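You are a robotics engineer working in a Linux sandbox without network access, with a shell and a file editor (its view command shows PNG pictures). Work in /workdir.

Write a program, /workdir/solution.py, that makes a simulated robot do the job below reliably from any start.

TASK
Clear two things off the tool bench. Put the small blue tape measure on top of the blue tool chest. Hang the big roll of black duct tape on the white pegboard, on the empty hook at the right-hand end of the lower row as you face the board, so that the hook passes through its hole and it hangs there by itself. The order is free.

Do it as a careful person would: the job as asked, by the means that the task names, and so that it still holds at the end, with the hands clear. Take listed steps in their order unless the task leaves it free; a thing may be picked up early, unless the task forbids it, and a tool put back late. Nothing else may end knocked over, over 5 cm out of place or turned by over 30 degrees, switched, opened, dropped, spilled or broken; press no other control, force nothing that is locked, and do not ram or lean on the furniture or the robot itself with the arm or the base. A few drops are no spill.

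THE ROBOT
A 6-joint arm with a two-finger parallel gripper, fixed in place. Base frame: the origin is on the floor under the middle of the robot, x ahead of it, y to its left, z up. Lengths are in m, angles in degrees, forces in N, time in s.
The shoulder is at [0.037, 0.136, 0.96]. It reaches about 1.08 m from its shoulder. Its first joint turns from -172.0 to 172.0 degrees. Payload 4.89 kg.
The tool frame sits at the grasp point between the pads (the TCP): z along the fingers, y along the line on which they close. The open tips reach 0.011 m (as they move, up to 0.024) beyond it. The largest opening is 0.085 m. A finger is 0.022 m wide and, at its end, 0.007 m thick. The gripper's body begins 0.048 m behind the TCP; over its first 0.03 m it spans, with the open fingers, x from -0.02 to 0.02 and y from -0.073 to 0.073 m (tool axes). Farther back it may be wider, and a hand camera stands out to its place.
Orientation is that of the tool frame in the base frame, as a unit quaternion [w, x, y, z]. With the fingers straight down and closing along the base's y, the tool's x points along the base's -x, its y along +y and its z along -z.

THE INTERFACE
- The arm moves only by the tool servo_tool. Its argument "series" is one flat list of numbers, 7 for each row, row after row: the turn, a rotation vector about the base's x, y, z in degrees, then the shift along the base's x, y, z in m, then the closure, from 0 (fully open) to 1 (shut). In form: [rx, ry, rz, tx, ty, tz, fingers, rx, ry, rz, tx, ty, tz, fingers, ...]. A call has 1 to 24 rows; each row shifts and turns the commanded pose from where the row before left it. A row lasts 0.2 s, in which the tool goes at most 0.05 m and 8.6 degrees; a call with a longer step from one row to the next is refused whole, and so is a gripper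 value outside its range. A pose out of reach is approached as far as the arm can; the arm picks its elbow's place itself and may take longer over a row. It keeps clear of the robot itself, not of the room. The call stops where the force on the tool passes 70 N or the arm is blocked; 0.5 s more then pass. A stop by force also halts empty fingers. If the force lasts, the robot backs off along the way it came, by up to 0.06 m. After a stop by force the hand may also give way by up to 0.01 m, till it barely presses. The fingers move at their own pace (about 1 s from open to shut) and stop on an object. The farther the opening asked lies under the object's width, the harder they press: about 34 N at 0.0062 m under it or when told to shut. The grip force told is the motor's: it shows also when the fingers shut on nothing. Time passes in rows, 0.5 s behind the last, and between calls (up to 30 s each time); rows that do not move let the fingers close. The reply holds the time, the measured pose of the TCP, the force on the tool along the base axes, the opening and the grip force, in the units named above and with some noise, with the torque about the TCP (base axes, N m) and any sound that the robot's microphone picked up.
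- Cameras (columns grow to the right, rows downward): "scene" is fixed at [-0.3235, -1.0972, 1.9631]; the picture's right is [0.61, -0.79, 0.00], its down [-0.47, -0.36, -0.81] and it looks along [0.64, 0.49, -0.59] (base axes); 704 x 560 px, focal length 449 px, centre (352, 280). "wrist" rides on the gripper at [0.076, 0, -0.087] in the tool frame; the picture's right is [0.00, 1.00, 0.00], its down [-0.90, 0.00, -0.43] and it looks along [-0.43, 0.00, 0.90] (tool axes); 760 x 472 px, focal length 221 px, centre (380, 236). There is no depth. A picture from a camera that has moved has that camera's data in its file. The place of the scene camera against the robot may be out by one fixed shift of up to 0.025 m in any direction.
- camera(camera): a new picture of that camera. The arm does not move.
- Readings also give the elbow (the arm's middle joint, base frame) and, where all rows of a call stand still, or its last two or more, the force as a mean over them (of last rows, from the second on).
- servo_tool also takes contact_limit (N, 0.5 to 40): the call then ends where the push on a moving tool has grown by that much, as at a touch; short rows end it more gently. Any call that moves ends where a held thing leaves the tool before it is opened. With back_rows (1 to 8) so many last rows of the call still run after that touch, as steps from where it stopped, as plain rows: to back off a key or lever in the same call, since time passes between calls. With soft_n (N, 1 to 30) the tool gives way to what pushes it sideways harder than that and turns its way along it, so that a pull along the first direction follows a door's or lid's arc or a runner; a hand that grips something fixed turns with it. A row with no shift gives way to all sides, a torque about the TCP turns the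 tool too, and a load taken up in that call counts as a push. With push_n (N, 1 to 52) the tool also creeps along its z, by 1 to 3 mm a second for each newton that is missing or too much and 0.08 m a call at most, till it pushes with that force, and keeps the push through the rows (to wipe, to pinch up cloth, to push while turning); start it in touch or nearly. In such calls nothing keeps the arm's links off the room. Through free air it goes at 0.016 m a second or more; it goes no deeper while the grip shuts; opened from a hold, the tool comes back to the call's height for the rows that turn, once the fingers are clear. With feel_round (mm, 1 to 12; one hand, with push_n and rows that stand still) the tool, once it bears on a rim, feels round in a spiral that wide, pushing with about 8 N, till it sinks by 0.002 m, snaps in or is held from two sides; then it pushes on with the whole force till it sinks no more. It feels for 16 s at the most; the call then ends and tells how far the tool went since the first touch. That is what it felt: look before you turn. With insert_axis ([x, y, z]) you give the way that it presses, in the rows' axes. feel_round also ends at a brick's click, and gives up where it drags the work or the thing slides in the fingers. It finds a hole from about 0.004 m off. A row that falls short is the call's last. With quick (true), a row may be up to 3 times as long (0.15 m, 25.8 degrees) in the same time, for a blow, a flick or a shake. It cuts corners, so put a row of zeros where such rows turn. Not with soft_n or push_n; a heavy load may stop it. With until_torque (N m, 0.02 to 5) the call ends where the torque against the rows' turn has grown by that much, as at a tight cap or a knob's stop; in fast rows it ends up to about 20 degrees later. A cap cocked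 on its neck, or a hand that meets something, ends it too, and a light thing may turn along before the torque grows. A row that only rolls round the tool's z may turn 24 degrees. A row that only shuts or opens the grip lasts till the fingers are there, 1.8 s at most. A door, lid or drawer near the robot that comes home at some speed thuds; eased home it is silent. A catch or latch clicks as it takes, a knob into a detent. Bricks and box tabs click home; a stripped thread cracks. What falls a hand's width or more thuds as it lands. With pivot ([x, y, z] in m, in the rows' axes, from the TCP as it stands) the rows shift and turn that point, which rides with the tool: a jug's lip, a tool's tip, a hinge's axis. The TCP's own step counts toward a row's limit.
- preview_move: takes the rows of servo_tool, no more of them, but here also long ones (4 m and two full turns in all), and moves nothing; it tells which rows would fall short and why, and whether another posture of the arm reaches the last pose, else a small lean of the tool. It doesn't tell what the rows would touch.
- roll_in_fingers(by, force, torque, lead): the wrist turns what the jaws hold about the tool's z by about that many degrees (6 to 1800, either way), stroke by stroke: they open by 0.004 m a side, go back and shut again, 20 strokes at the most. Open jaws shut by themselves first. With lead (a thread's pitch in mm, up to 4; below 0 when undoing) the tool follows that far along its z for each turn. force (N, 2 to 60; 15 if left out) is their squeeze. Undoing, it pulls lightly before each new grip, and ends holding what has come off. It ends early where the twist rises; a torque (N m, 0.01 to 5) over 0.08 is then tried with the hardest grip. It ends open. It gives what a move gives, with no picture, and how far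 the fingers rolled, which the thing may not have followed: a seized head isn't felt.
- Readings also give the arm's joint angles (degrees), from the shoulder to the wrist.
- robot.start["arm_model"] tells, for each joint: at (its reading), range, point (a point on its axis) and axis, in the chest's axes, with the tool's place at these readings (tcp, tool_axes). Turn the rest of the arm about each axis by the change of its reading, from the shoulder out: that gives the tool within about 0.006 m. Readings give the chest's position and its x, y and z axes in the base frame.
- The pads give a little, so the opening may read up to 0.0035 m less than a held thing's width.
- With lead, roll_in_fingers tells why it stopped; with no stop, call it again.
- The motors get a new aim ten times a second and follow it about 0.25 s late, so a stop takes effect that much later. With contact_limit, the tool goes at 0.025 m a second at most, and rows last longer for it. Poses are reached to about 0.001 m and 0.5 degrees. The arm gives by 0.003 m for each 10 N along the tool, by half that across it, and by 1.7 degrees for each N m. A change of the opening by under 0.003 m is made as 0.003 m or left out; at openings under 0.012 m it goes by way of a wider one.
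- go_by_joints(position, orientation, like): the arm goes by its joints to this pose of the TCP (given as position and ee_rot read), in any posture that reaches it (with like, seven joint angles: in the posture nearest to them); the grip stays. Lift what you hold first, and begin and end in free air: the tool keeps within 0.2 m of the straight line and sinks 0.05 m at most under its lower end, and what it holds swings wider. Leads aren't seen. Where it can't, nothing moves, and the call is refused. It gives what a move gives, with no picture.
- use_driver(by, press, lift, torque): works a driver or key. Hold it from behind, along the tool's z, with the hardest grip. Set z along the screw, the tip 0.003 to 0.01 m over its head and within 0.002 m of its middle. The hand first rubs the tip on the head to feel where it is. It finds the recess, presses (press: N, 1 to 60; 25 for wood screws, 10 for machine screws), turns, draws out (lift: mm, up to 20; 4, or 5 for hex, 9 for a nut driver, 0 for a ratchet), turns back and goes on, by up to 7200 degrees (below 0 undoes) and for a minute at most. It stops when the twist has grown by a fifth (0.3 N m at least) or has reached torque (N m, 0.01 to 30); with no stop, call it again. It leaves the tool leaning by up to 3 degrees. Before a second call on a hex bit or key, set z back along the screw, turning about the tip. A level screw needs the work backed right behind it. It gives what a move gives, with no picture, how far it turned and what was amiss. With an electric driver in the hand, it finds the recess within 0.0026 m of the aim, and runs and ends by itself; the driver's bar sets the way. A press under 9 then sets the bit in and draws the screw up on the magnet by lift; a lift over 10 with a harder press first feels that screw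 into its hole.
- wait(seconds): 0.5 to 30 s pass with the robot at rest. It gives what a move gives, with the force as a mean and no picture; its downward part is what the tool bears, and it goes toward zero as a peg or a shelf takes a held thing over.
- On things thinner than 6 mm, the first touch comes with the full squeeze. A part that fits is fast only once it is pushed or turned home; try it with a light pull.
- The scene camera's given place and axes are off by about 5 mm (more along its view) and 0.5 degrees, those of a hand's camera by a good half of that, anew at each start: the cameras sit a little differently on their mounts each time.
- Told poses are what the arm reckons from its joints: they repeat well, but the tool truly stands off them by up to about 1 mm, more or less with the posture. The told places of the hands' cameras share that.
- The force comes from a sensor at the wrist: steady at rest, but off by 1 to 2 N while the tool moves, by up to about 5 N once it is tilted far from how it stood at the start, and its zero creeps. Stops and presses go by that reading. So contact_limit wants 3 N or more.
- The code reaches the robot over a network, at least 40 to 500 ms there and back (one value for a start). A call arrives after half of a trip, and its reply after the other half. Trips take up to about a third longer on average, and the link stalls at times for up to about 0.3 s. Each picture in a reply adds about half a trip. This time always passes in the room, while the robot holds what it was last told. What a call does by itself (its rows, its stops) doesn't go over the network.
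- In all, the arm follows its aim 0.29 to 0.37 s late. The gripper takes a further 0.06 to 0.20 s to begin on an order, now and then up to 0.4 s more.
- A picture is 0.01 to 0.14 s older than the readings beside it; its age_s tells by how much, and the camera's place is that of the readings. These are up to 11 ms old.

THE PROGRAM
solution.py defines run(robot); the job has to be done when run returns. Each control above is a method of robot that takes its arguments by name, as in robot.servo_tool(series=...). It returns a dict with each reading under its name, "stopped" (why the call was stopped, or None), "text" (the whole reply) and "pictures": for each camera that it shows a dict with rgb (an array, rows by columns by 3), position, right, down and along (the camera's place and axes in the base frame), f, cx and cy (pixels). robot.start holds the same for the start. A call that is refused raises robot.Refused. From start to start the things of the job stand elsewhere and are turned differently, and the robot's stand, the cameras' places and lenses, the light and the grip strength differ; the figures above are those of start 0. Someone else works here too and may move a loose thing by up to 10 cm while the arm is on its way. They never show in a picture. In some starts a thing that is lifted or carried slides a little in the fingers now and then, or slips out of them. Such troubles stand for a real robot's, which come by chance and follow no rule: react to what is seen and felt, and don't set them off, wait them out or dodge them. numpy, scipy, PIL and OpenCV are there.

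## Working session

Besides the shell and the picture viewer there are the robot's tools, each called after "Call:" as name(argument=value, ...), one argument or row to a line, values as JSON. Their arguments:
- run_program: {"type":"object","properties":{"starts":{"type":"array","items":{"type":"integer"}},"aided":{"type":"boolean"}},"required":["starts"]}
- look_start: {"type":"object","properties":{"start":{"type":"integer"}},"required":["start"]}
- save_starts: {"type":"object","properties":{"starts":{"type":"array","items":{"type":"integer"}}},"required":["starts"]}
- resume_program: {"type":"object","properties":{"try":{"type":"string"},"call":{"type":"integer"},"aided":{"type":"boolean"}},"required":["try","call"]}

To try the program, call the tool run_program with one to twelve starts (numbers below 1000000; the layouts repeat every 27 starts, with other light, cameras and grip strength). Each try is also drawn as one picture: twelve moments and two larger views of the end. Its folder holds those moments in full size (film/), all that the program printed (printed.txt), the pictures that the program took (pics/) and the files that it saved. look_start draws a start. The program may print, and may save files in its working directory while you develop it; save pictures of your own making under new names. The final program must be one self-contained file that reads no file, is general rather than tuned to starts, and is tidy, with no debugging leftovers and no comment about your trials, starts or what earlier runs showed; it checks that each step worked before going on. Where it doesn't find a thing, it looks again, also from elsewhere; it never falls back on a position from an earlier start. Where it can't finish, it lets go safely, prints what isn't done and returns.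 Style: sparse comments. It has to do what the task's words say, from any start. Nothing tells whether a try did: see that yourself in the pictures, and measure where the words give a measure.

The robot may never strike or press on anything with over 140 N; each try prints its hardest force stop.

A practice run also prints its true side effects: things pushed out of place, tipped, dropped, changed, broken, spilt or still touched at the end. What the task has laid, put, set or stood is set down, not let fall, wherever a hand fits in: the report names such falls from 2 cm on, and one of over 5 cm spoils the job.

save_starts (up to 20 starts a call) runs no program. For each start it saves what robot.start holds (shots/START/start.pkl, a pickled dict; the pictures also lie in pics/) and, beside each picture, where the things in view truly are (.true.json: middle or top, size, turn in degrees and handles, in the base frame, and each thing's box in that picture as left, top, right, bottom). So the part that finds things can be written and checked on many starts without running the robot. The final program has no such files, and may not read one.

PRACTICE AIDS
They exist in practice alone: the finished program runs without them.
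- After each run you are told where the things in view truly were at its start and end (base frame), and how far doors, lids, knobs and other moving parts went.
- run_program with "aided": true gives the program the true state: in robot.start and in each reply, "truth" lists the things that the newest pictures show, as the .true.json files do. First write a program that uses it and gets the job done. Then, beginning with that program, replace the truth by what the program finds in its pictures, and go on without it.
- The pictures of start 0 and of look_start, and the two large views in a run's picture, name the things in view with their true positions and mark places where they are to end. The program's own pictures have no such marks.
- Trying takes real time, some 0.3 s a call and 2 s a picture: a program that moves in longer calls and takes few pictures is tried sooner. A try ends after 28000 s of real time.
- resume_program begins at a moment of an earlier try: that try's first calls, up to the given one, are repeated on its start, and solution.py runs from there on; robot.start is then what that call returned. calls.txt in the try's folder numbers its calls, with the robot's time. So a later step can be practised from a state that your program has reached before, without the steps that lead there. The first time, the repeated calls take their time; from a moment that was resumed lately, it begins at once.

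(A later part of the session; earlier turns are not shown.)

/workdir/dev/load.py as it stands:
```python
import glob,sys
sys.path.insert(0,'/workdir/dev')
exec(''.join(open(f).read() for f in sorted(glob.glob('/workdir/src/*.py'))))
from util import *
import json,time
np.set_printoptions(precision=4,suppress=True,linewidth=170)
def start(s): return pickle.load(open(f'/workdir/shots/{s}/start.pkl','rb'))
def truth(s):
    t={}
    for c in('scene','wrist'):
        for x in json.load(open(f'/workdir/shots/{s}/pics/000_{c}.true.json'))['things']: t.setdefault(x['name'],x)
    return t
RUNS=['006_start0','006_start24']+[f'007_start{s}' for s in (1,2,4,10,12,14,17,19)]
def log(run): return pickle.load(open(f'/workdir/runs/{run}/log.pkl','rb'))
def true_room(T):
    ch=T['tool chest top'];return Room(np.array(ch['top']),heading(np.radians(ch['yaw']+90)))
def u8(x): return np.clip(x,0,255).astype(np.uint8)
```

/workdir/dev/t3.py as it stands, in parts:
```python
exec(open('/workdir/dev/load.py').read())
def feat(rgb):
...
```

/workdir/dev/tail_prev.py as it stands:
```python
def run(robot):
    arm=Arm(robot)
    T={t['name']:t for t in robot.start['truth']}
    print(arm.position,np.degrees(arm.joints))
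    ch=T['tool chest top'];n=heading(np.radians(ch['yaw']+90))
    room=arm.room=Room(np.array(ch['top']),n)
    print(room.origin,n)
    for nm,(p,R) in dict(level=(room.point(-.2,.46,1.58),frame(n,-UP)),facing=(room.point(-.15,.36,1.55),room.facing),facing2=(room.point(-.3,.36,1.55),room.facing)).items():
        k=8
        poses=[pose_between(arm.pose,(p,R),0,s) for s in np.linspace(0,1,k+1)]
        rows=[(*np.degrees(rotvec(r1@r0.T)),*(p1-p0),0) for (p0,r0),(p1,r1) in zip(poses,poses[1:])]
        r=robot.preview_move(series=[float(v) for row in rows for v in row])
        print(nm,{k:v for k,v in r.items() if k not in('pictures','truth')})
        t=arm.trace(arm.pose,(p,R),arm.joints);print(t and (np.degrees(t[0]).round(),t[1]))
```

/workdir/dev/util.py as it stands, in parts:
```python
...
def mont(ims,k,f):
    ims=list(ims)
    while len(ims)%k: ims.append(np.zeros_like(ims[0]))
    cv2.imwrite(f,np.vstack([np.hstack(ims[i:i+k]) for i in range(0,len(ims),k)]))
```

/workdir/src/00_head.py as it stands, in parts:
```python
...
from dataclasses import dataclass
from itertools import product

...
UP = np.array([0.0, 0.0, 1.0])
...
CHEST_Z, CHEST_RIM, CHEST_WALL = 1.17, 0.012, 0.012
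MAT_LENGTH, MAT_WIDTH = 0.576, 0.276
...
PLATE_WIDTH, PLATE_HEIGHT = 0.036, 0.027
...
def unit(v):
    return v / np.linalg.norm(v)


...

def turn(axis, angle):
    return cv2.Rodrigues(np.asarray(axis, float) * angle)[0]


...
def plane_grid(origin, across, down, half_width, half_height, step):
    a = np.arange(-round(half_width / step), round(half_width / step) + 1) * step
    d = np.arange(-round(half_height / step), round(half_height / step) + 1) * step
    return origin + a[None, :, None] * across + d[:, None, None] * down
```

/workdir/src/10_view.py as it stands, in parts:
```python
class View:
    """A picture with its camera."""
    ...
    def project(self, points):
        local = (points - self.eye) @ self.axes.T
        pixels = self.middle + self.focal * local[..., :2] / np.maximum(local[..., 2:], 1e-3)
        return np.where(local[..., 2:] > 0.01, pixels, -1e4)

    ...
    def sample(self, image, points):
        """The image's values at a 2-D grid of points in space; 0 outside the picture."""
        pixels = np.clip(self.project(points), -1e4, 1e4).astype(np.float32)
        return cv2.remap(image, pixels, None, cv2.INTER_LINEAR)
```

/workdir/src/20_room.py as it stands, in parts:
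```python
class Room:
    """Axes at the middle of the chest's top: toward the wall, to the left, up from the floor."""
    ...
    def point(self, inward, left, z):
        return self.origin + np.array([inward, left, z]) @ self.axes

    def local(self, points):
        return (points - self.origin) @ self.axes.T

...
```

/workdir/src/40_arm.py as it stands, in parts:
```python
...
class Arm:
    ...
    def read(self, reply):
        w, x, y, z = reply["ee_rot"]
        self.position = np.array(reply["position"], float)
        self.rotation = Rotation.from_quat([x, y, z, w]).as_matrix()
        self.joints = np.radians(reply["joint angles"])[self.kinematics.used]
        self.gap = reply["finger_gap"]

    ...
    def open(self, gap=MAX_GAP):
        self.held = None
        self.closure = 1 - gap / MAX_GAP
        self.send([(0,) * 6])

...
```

View /workdir/viz/m.png

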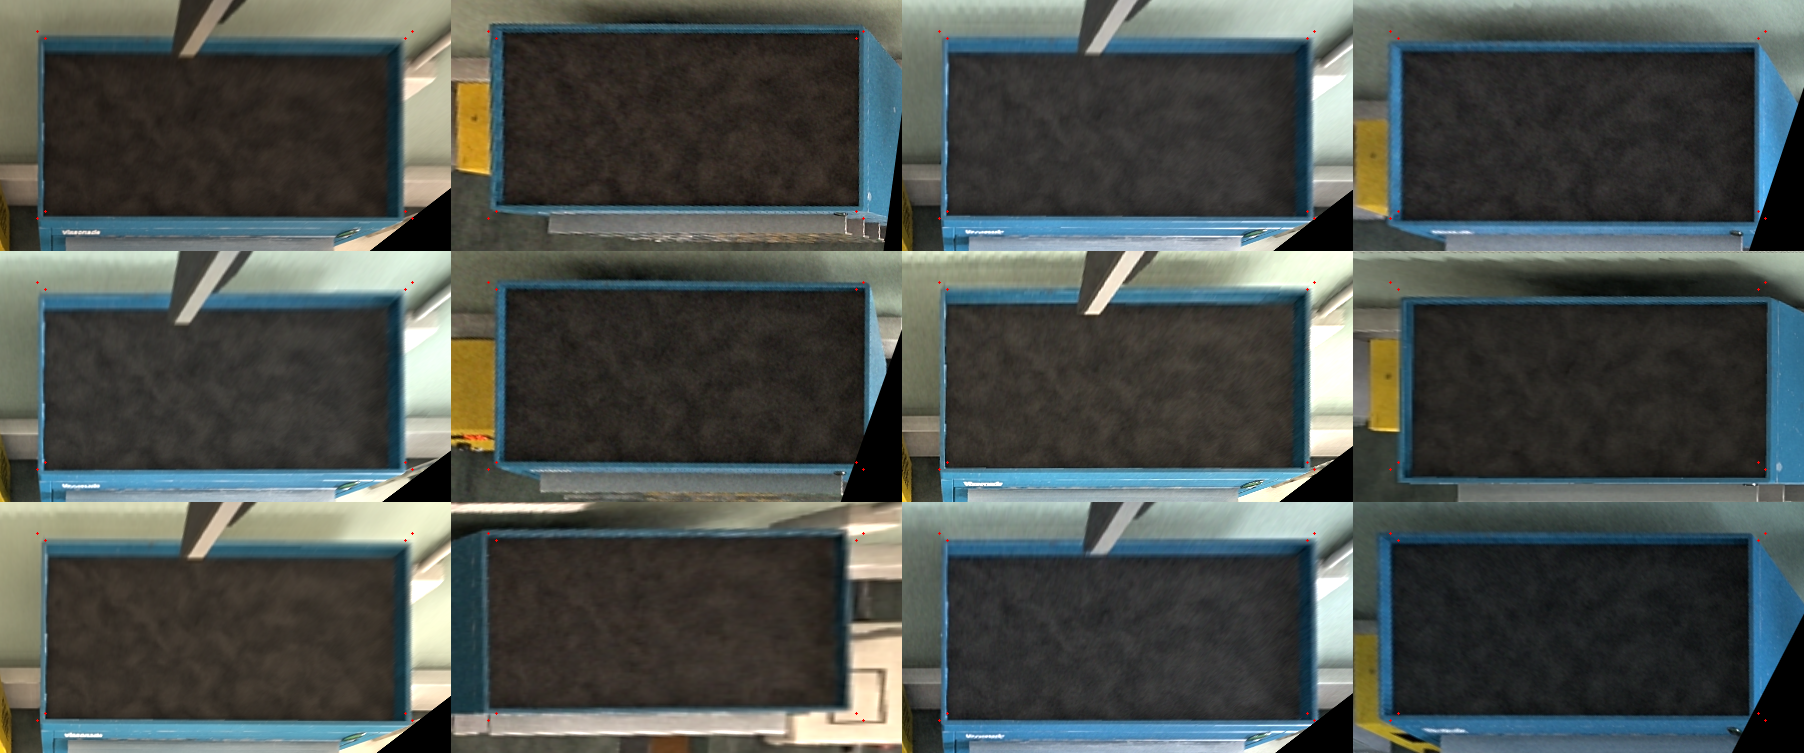

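```bash
cd /workdir; sed -i 's/^CHEST_Z, CHEST_RIM, CHEST_WALL = .*/CHEST_Z, CHEST_RIM, CHEST_WALL = 1.17, 0.01, 0.012/; s/^MAT_LENGTH, MAT_WIDTH = .*/MAT_LENGTH, MAT_WIDTH = 0.576, 0.276/' src/00_head.py
cat > src/21_chest.py <<'E'
def match_chest(view, around, reach, angles, step):
    """(score, middle, direction across) of the best fit of the chest's dark mat in its blue rim."""
    red, blue = view.rgb[..., 0], view.rgb[..., 2]
    blueness = np.clip(((blue - red) / (blue + red + 10) - 0.12) / 0.15, 0, 1)
    darkness = (1 - blueness) * np.clip((np.log(130) - view.bright) / 0.3, 0, 1)
    half = np.array([MAT_LENGTH, MAT_WIDTH]) / 2
    beyond = (np.abs(plane_grid(np.zeros(2), *np.eye(2), *(half + CHEST_WALL), step)) - half).max(2)
    parts = [(blueness, beyond > 0), (darkness, (beyond <= 0) & (beyond > -CHEST_WALL)), (darkness, beyond < 0)]
    fits = []
    for across in map(heading, angles):
        grid = plane_grid(level(around, CHEST_Z + CHEST_RIM / 2), np.cross(UP, across), across,
                          *(half + CHEST_WALL + reach), step)
        score = np.prod([cv2.matchTemplate(view.sample(image, grid), np.float32(part / part.sum()), cv2.TM_CCORR)
                         for image, part in parts], axis=0)
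        row, col = np.unravel_index(score.argmax(), score.shape)
        fits.append((score[row, col], grid[row + len(beyond) // 2, col + beyond.shape[1] // 2], across))
    return max(fits, key=lambda fit: fit[0])


def find_chest(view, around, reach):
    """The room's axes from the chest's top, or None."""
    _, middle, across = match_chest(view, around, reach, np.radians(np.arange(0, 180, 3)), 0.012)
    angles = np.arctan2(across[1], across[0]) + np.radians(np.arange(-3, 3.1, 0.25))
    score, middle, across = match_chest(view, middle, 0.03, angles, 0.003)
    return Room(middle, across * np.sign(across @ middle)) if score > 0.3 else None


E
python3 - <<'E'
import re
p='/workdir/src/00_head.py';s=open(p).read()
s=s.replace('''def turn(axis''','''def level(point, z):
    return np.array([point[0], point[1], z])


def turn(axis''');open(p,'w').write(s)
E
cat > dev/t5.py <<'E'
exec(open('/workdir/dev/load.py').read())
mc=match_chest;last=[]
def match_chest(*a):
    r=mc(*a);last.append(r[0]);return r
def rep(tag,room,T):
    tr=true_room(T)
    print(tag,np.round(last[-2:],2),None if room is None else (tr.local(room.origin)[:2].round(3),round(np.degrees(np.arcsin(room.inward@tr.left)),2),round(room.inward@tr.inward)),round(time.time()-t0,1))
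for s in range(40):
    st=start(s);T=truth(s);t0=time.time()
    if 'tool chest top' not in T: print(s,'no truth');continue
    rep(s,find_chest(View(st['pictures']['scene'],False),np.array([.3,0,0]),1.1),T)
for run in RUNS:
    name,pic,T,*_=[x for x in log(run) if x[0]=='chest'][0];t0=time.time()
    rep(run,find_chest(View(pic,True),true_room(T).origin+[.02,.03,0],.1),T)
E
python3 dev/t5.py
```

```text
Traceback (most recent call last):
  File "/workdir/dev/t5.py", line 11, in <module>
    rep(s,find_chest(View(st['pictures']['scene'],False),np.array([.3,0,0]),1.1),T)
          ~~~~~~~~~~^^^^^^^^^^^^^^^^^^^^^^^^^^^^^^^^^^^^^^^^^^^^^^^^^^^^^^^^^^^^
  File "<string>", line 154, in find_chest
  File "/workdir/dev/t5.py", line 4, in match_chest
    r=mc(*a);last.append(r[0]);return r
  File "<string>", line 145, in match_chest
cv2.error: OpenCV(4.12.0) /io/opencv/modules/imgproc/src/templmatch.cpp:1168: error: (-215:Assertion failed) (depth == CV_8U || depth == CV_32F) && type == _templ.type() && _img.dims() <= 2 in function 'matchTemplate'
```

```bash
cd /workdir; sed -i 's/return cv2.remap(image, pixels, None, cv2.INTER_LINEAR)/return cv2.remap(np.asarray(image, np.float32), pixels, None, cv2.INTER_LINEAR)/' src/10_view.py; python3 dev/t5.py
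```

```text
0 [0.55 0.75] (array([ 0.012, -0.004]), np.float64(-0.0), 1) 0.8
1 [0.56 0.73] (array([ 0.003, -0.011]), np.float64(-0.5), 1) 0.8
2 [0.64 0.71] (array([-0.021, -0.014]), np.float64(0.25), 1) 0.8
3 [0.51 0.76] (array([-0.009,  0.007]), np.float64(-0.0), 1) 0.8
4 [0.28 0.37] (array([0.007, 0.018]), np.float64(0.0), 1) 0.9
5 [0.47 0.57] (array([-0.006, -0.01 ]), np.float64(0.25), 1) 0.8
6 [0.54 0.81] (array([-0.009, -0.014]), np.float64(-0.0), 1) 0.8
7 [0.44 0.59] (array([0.001, 0.005]), np.float64(0.25), 1) 0.8
8 [0.46 0.64] (array([-0.024, -0.004]), np.float64(0.25), 1) 0.8
9 [0.45 0.61] (array([ 0.018, -0.007]), np.float64(-0.0), 1) 0.8
10 [0.88 0.63] (array([0.003, 0.02 ]), np.float64(-0.25), 1) 0.8
11 [0.63 0.7 ] (array([-0.012, -0.003]), np.float64(0.25), 1) 0.8
12 [0.37 0.57] (array([-0.014, -0.012]), np.float64(-0.25), 1) 0.8
13 [0.32 0.48] (array([-0.   , -0.031]), np.float64(-0.0), 1) 0.8
14 [0.23 0.3 ] (array([0.012, 0.002]), np.float64(0.5), 1) 0.8
15 [0.66 0.79] (array([-0.   , -0.004]), np.float64(0.5), 1) 0.8
16 [0.58 0.6 ] (array([-0.009,  0.002]), np.float64(-0.0), 1) 0.8
17 [0.5  0.56] (array([ 0.009, -0.017]), np.float64(0.5), 1) 0.7
18 [0.52 0.62] (array([-0.012, -0.018]), np.float64(-0.75), 1) 0.8
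19 [0.43 0.53] (array([-0.015,  0.009]), np.float64(-0.0), 1) 0.8
20 [0.58 0.66] (array([ 0.009, -0.007]), np.float64(0.25), 1) 0.8
21 [0.56 0.67] (array([ 0.012, -0.007]), np.float64(-0.0), 1) 0.8
22 [0.53 0.67] (array([-0.003, -0.004]), np.float64(0.5), 1) 0.8
23 [0.66 0.6 ] (array([-0.006, -0.016]), np.float64(0.25), 1) 0.8
24 [0.56 0.57] (array([-0.014,  0.005]), np.float64(-0.25), 1) 0.8
25 [0.53 0.64] (array([-0.009, -0.023]), np.float64(-0.0), 1) 0.8
26 [0.45 0.79] (array([-0.003,  0.008]), np.float64(-0.0), 1) 0.8
27 [0.54 0.73] (array([ 0.014, -0.001]), np.float64(-0.5), 1) 0.8
28 [0.39 0.66] (array([-0.006, -0.002]), np.float64(-0.0), 1) 0.8
29 [0.62 0.77] (array([0.006, 0.01 ]), np.float64(-0.25), 1) 0.8
30 [0.58 0.62] (array([-0.006, -0.026]), np.float64(-0.0), 1) 0.8
31 [0.54 0.79] (array([-0.011,  0.   ]), np.float64(-0.5), 1) 0.8
32 [0.47 0.76] (array([-0.015, -0.007]), np.float64(-0.25), 1) 0.8
33 [0.41 0.56] (array([ 0.   , -0.011]), np.float64(-0.0), 1) 0.8
34 [0.71 0.67] (array([-0.002,  0.005]), np.float64(0.0), 1) 0.7
35 [0.52 0.76] (array([ 0.006, -0.007]), np.float64(-0.25), 1) 0.7
36 [0.35 0.43] (array([-0.003, -0.013]), np.float64(-0.0), 1) 0.8
37 [0.44 0.63] (array([ 0.024, -0.013]), np.float64(0.5), 1) 0.7
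38 [0.44 0.73] (array([ 0.009, -0.009]), np.float64(-0.0), 1) 0.8
39 [0.43 0.54] (array([0.004, 0.036]), np.float64(0.0), 1) 0.7
006_start0 [0.55 0.45] (array([-0.007,  0.014]), np.float64(-0.75), 1) 0.3
006_start24 [0.49 0.47] (array([-0.001, -0.001]), np.float64(-0.75), 1) 0.3
007_start1 [0.39 0.33] (array([-0.004,  0.002]), np.float64(0.25), 1) 0.3
007_start2 [0.57 0.52] (array([-0.007,  0.005]), np.float64(0.25), 1) 0.3
007_start4 [0.43 0.56] (array([-0.01,  0.  ]), np.float64(0.0), 1) 0.3
007_start10 [0.56 0.55] (array([-0.004, -0.001]), np.float64(-0.5), 1) 0.3
007_start12 [0.8  0.63] (array([-0.001, -0.003]), np.float64(-0.25), 1) 0.3
007_start14 [0.46 0.43] (array([-0.004,  0.002]), np.float64(0.25), 1) 0.3
007_start17 [0.42 0.43] (array([-0.013,  0.007]), np.float64(-0.0), 1) 0.3
007_start19 [0.4  0.42] (array([0.001, 0.002]), np.float64(0.25), 1) 0.3
```

```bash
cd /workdir; cat > dev/t5b.py <<'E'
exec(open('/workdir/dev/load.py').read())
ims=[]
for s in(4,14,13,36,39,12):
    st=start(s);T=truth(s);v=View(st['pictures']['scene'],False);room=true_room(T)
    g=plane_grid(room.point(0,0,1.175),-room.left,-room.inward,.36,.2,.0016)
    im=v.sample(v.rgb,g);b=(im[...,2]-im[...,0])/(im[...,2]+im[...,0]+10)
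    ims+=[u8(im[...,::-1]*1.3),cv2.cvtColor(u8(b*500),cv2.COLOR_GRAY2BGR)]
mont(ims,4,'/workdir/viz/m.png')
W=[]
for run in RUNS:
    name,pic,T,*_=[x for x in log(run) if x[0]=='chest'][0];W.append((View(pic,True),true_room(T)))
for L,Wd,wall,rim in[(.576,.276,.012,.01),(.57,.27,.009,.01),(.564,.264,.012,.01),(.564,.264,.009,.01),(.57,.27,.009,.02),(.558,.258,.012,.01),(.57,.264,.009,.01)]:
    MAT_LENGTH,MAT_WIDTH,CHEST_WALL,CHEST_RIM=L,Wd,wall,rim
    out=[]
    for v,tr in W:
        a=np.arctan2(tr.inward[1],tr.inward[0])
        sc,m,ac=match_chest(v,tr.origin,.03,a+np.radians(np.arange(-1.5,1.6,.25)),.003)
        out.append([sc,*tr.local(m)[:2]*1000,np.degrees(ac@tr.left)])
    out=np.array(out);print(L,Wd,wall,rim,out.mean(0).round(2),out.std(0).round(2),out[:,0].min().round(2))
E
python3 dev/t5b.py
```

```text
0.576 0.276 0.012 0.01 [ 0.48 -5.38  2.11 -0.07] [0.08 3.73 4.28 0.32] 0.33
0.57 0.27 0.009 0.01 [ 0.59 -6.3   2.4   0.05] [0.05 3.13 3.51 0.31] 0.48
0.564 0.264 0.012 0.01 [ 0.71 -8.4   0.28  0.2 ] [0.03 3.24 4.33 0.37] 0.66
0.564 0.264 0.009 0.01 [ 0.66 -8.1   0.87  0.25] [0.03 3.03 4.46 0.35] 0.61
0.57 0.27 0.009 0.02 [  0.44 -10.44  10.25  -0.2 ] [0.07 4.04 7.66 0.37] 0.36
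0.558 0.258 0.012 0.01 [ 0.67 -8.7   0.57  0.25] [0.08 2.1  4.42 0.39] 0.55
0.57 0.264 0.009 0.01 [ 0.67 -8.11  1.77  0.25] [0.05 3.02 2.75 0.35] 0.58
```

View /workdir/viz/m.png

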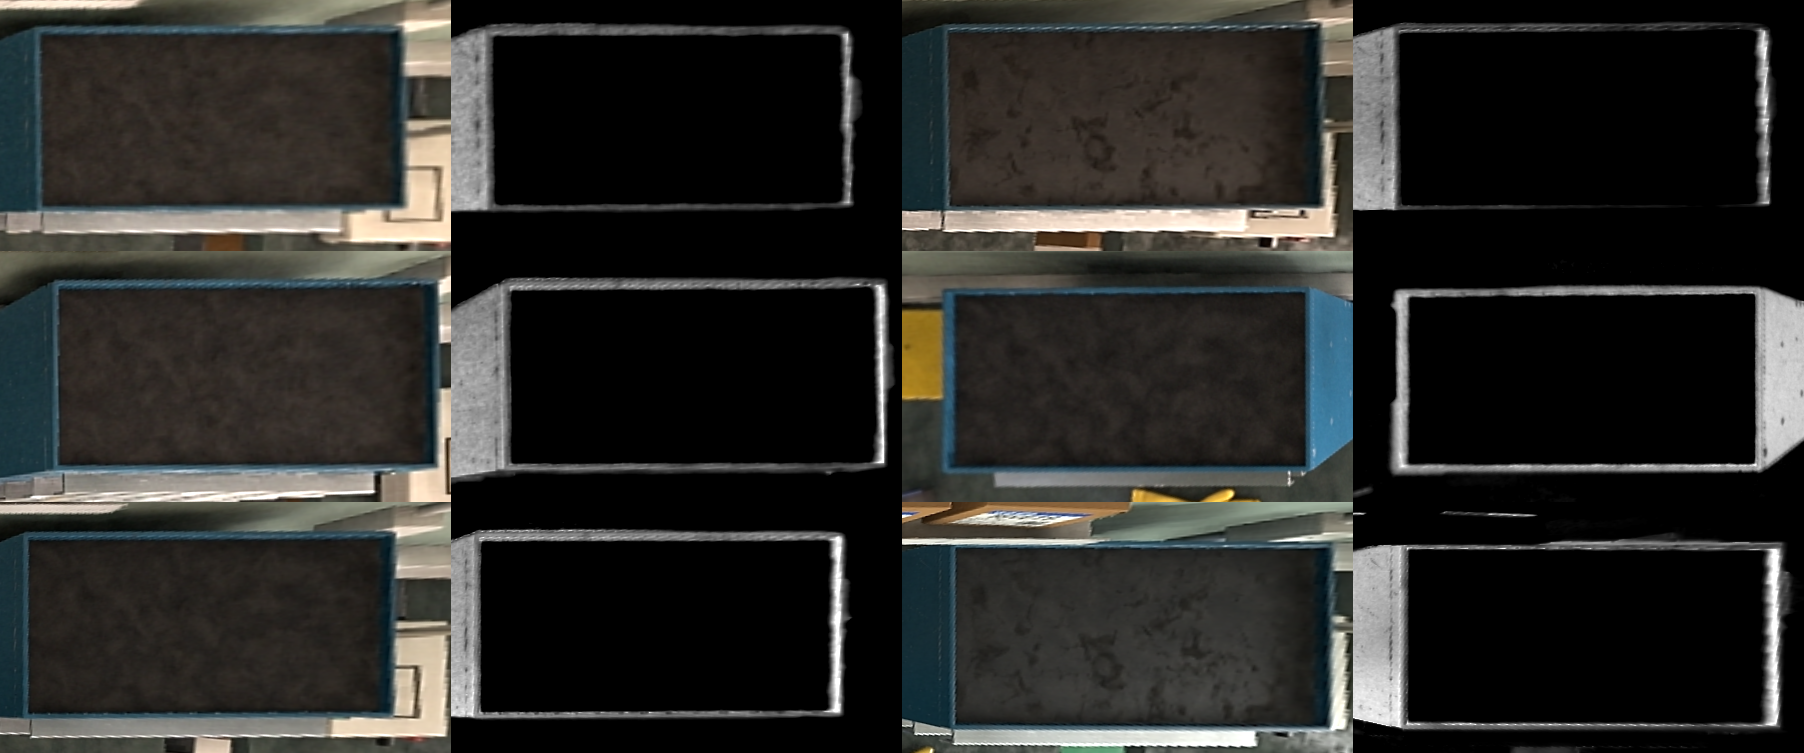

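```bash
cd /workdir; sed -i 's/^MAT_LENGTH, MAT_WIDTH = .*/MAT_LENGTH, MAT_WIDTH = 0.57, 0.27/' src/00_head.py
sed -i 's|(blue + red + 10) - 0.12) / 0.15|(blue + red + 10) - 0.07) / 0.15|; s|level(around, CHEST_Z + CHEST_RIM / 2)|level(around, CHEST_Z)|' src/21_chest.py
cat > dev/t5.py <<'E'
exec(open('/workdir/dev/load.py').read())
mc=match_chest;last=[]
def match_chest(*a):
    r=mc(*a);last.append(r[0]);return r
out=[]
for s in range(40):
    st=start(s);T=truth(s);tr=true_room(T);pic=st['pictures']['scene']
    room=find_chest(View(pic,False),np.array([.3,0,0]),1.1);sc=last[-2:]
    v=View(pic,False)
    P=np.array([tr.point(a,b,z) for a in(-.19,.19) for b in(-.34,.34) for z in(.82,1.2)])
    im=pic['rgb'].copy();cv2.fillConvexPoly(im,cv2.convexHull(np.int32(v.project(P))),(200,200,200))
    find_chest(View({**pic,'rgb':im},False),np.array([.3,0,0]),1.1)
    out.append([*sc,*last[-2:],*tr.local(room.origin)[:2]*1000,np.degrees(room.inward@tr.left)])
out=np.array(out);print(out.min(0),out.max(0),out.mean(0),sep='\n')
out=[]
for run in RUNS:
    name,pic,T,*_=[x for x in log(run) if x[0]=='chest'][0];tr=true_room(T)
    room=find_chest(View(pic,True),tr.origin+[.02,.03,0],.1)
    out.append([*last[-2:],*tr.local(room.origin)[:2]*1000,np.degrees(room.inward@tr.left)])
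out=np.array(out);print(out.min(0),out.max(0),out.mean(0),sep='\n')
E
python3 dev/t5.py
cat > dev/t6.py <<'E'
exec(open('/workdir/dev/load.py').read())
ims=[]
for run in RUNS[:8]:
    L=log(run);row=[]
    for name,pic,T,*_ in L:
        if name not in('near0','near1','near2','far1'): continue
        room=true_room(T);n=room.inward
        plate=np.array(T['bottom right pegboard hook']['top'])+0.0566*n+0.004*UP
        v=View(pic,True)
        g=plane_grid(plate,-room.left,-UP,.11,.07,.0005)
        im=u8(v.sample(v.rgb,g)[...,::-1]).copy()
        cv2.rectangle(im,(220-36,140-27),(220+36,140+27),(0,0,255))
        ims.append(im)
mont(ims[:24],4,'/workdir/viz/m.png')
E
python3 dev/t6.py
```

```text
[  0.403    0.3277   0.0397   0.041  -24.4898 -42.95    -0.75  ]
[ 0.981   0.9311  0.2355  0.2277 26.5626 26.9869  0.75  ]
[ 0.7478  0.7597  0.1674  0.1525  0.2039 -2.3553  0.0812]
[  0.4751   0.6354  -6.6706 -15.0262  -0.5   ]
[0.7178 0.7708 1.987  2.4047 0.5   ]
[ 0.5482  0.6923 -1.7271 -4.2537  0.05  ]
```

View /workdir/viz/m.png

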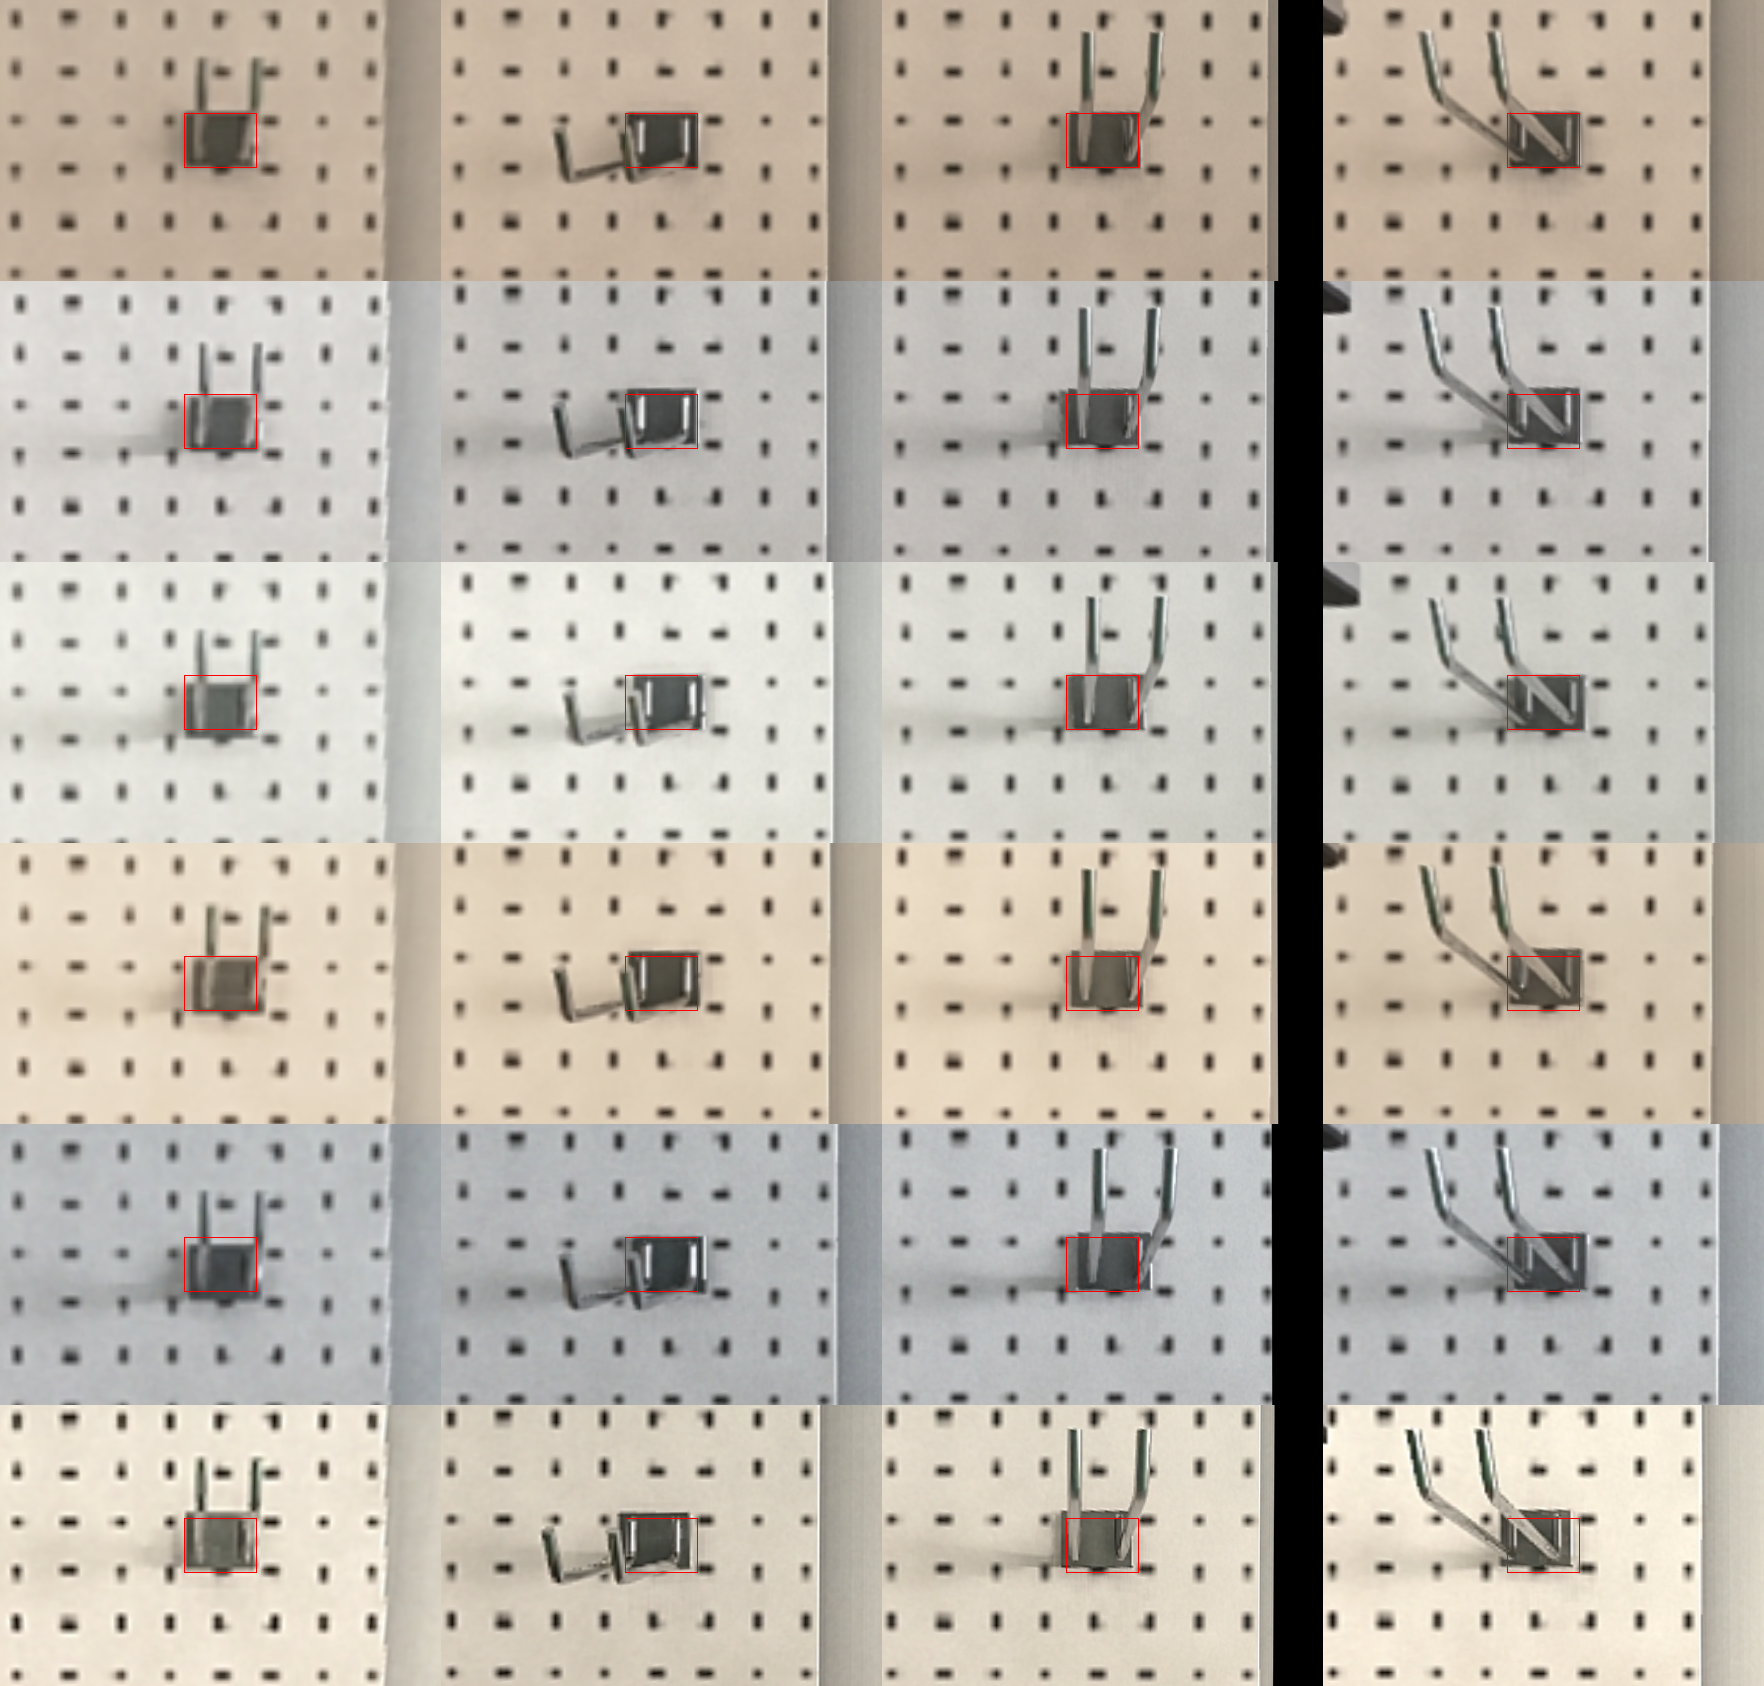

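```bash
cd /workdir; cat > src/22_hook.py <<'E'
def board_depth(views, room, around, reach, half_size):
    """The point behind `around` where the pegboard's holes coincide in the views, and how well they do."""
    holes = [cv2.GaussianBlur(v.bright, (0, 0), 1) - cv2.GaussianBlur(v.bright, (0, 0), 4) for v in views]

    def agreement(point):
        grid = plane_grid(point, -room.left, -UP, half_size, half_size, half_size / 75)
        seen = np.prod([v.sample(v.clear, grid) for v in views], axis=0)
        patches = [unit((v.sample(image, grid) * seen).ravel() + 1e-9) for v, image in zip(views, holes)]
        return np.mean([a @ b for a, b in combinations(patches, 2)])

    points = around + np.linspace(-reach, reach, 61)[:, None] * room.inward
    scores = [agreement(point) for point in points]
    return points[np.argmax(scores)], max(scores)


def find_plate(views, room, around, reach, half_size):
    """The middle of the right-most bare hook plate on the pegboard, or None."""
    middle, agreement = board_depth(views, room, around, reach, half_size)
    if agreement < 0.25:
        return None
    step = half_size / 150
    grid = plane_grid(middle, -room.left, -UP, half_size, half_size, step)
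    half = np.array([PLATE_WIDTH, PLATE_HEIGHT]) / 2
    beyond = (np.abs(plane_grid(np.zeros(2), *np.eye(2), *(half + 0.015), step)) - half).max(2)
    inside, outside = beyond < 0, beyond > 0
    template = np.float32(inside / inside.sum() - outside / outside.sum())
    total = count = 0
    for view in views:
        seen = view.sample(view.clear, grid) > 0.99
        bright = view.sample(view.bright, grid)
        total += seen * np.clip((np.percentile(bright[seen], 70) - bright - 0.1) / 0.3, 0, 1)
        count += seen
    score = cv2.filter2D(np.float32(np.where(count > 1, total / np.maximum(count, 1), 0.5)), -1, template)
    peaks = (score > 0.42) & (score == cv2.dilate(score, np.ones(template.shape, np.uint8)))
    return min(grid[peaks], key=lambda point: point @ room.left, default=None)


E
sed -i 's/^from itertools import product/from itertools import combinations, product/' src/00_head.py
cat > dev/t7.py <<'E'
exec(open('/workdir/dev/load.py').read().replace("exec(''.join(open(f).read() for f in sorted(glob.glob('/workdir/src/*.py'))))","exec(''.join(open(f).read() for f in sorted(glob.glob('/workdir/src/*.py'))).replace('    peaks = (','    DBG.update(locals());peaks = ('))"))
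DBG={};ims=[]
for run in RUNS:
    L={x[0]:x for x in log(run)}
    if 'near0' not in L: continue
    T=L['near0'][2];room=true_room(T);n=room.inward
    plate=np.array(T['bottom right pegboard hook']['top'])+0.0566*n+0.004*UP
    V=lambda *k:[View(L[x][1],True) for x in k]
    t0=time.time()
    p=find_plate(V('far0','far1'),room,room.point(.2,.35,1.6),.05,.3)
    sc=DBG['score'];pk=np.sort(sc[sc==cv2.dilate(sc,np.ones((25,25),np.uint8))])[::-1][:4]
    ims.append(cv2.cvtColor(u8(np.hstack([DBG['total']/np.maximum(DBG['count'],1)*255,sc*300])),cv2.COLOR_GRAY2BGR))
    s=f"{run} {None if p is None else ((p-plate)@room.axes.T*1000).round(1)} agree {DBG['agreement']:.2f} {pk.round(2)}"
    for k in(('near0','near1'),('near1','near2')):
        q=find_plate(V(*k),room,plate+[.005,.004,.006],.02,.075)
        s+=f" | {None if q is None else ((q-plate)@room.axes.T*1000).round(1)} {DBG['agreement']:.2f} {DBG['score'].max():.2f}"
    print(s,round(time.time()-t0,1))
mont(ims,3,'/workdir/viz/m.png')
E
python3 dev/t7.py
```

```text
006_start0 [-2.4  0.7 -1. ] agree 0.67 [0.77 0.56 0.45 0.4 ] | [ 0.  -0.6  0. ] 0.74 0.74 | [ 0.  -0.1 -1. ] 0.79 0.72 1.0
006_start24 [ 1.   0.7 -3. ] agree 0.66 [0.74 0.54 0.48 0.43] | [1.4 0.9 2. ] 0.75 0.71 | [2.  6.9 2. ] 0.76 0.68 0.9
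007_start1 [-1.4  2.  -5. ] agree 0.63 [0.77 0.54 0.49 0.49] | [ 2.  -2.6  0. ] 0.74 0.73 | [ 2.  -2.1 -0.5] 0.75 0.71 0.9
007_start4 [-0.9 -2.  -3. ] agree 0.71 [0.76 0.54 0.48 0.45] | [ 0.3 -0.5  1.5] 0.71 0.75 | [-1.  -1.   1.5] 0.70 0.74 0.9
007_start10 [-2.4  0.7 -5. ] agree 0.65 [0.75 0.55 0.48 0.45] | [-4.   2.4 -0.5] 0.73 0.70 | [-4.   1.9 -1. ] 0.76 0.70 0.9
007_start12 [-0.9  0.   1. ] agree 0.79 [0.75 0.54 0.43 0.42] | [-0.3  3.5  3. ] 0.75 0.74 | [-1.  4.  2.] 0.73 0.72 0.9
007_start14 [ 2.6 -3.3  1. ] agree 0.62 [0.8  0.56 0.48 0.45] | [5.4 1.4 2.5] 0.72 0.73 | [4.  1.9 2.5] 0.77 0.73 0.9
007_start17 [-2.4  0.7 -3. ] agree 0.60 [0.78 0.57 0.47 0.45] | [-0.3 -1.2  2. ] 0.73 0.74 | [-1.  -0.7  1.5] 0.75 0.74 0.9
007_start19 [4.3 0.7 1. ] agree 0.66 [0.76 0.55 0.49 0.46] | [6.7 2.9 2.5] 0.73 0.73 | [6.  3.4 2. ] 0.74 0.74 0.9
```

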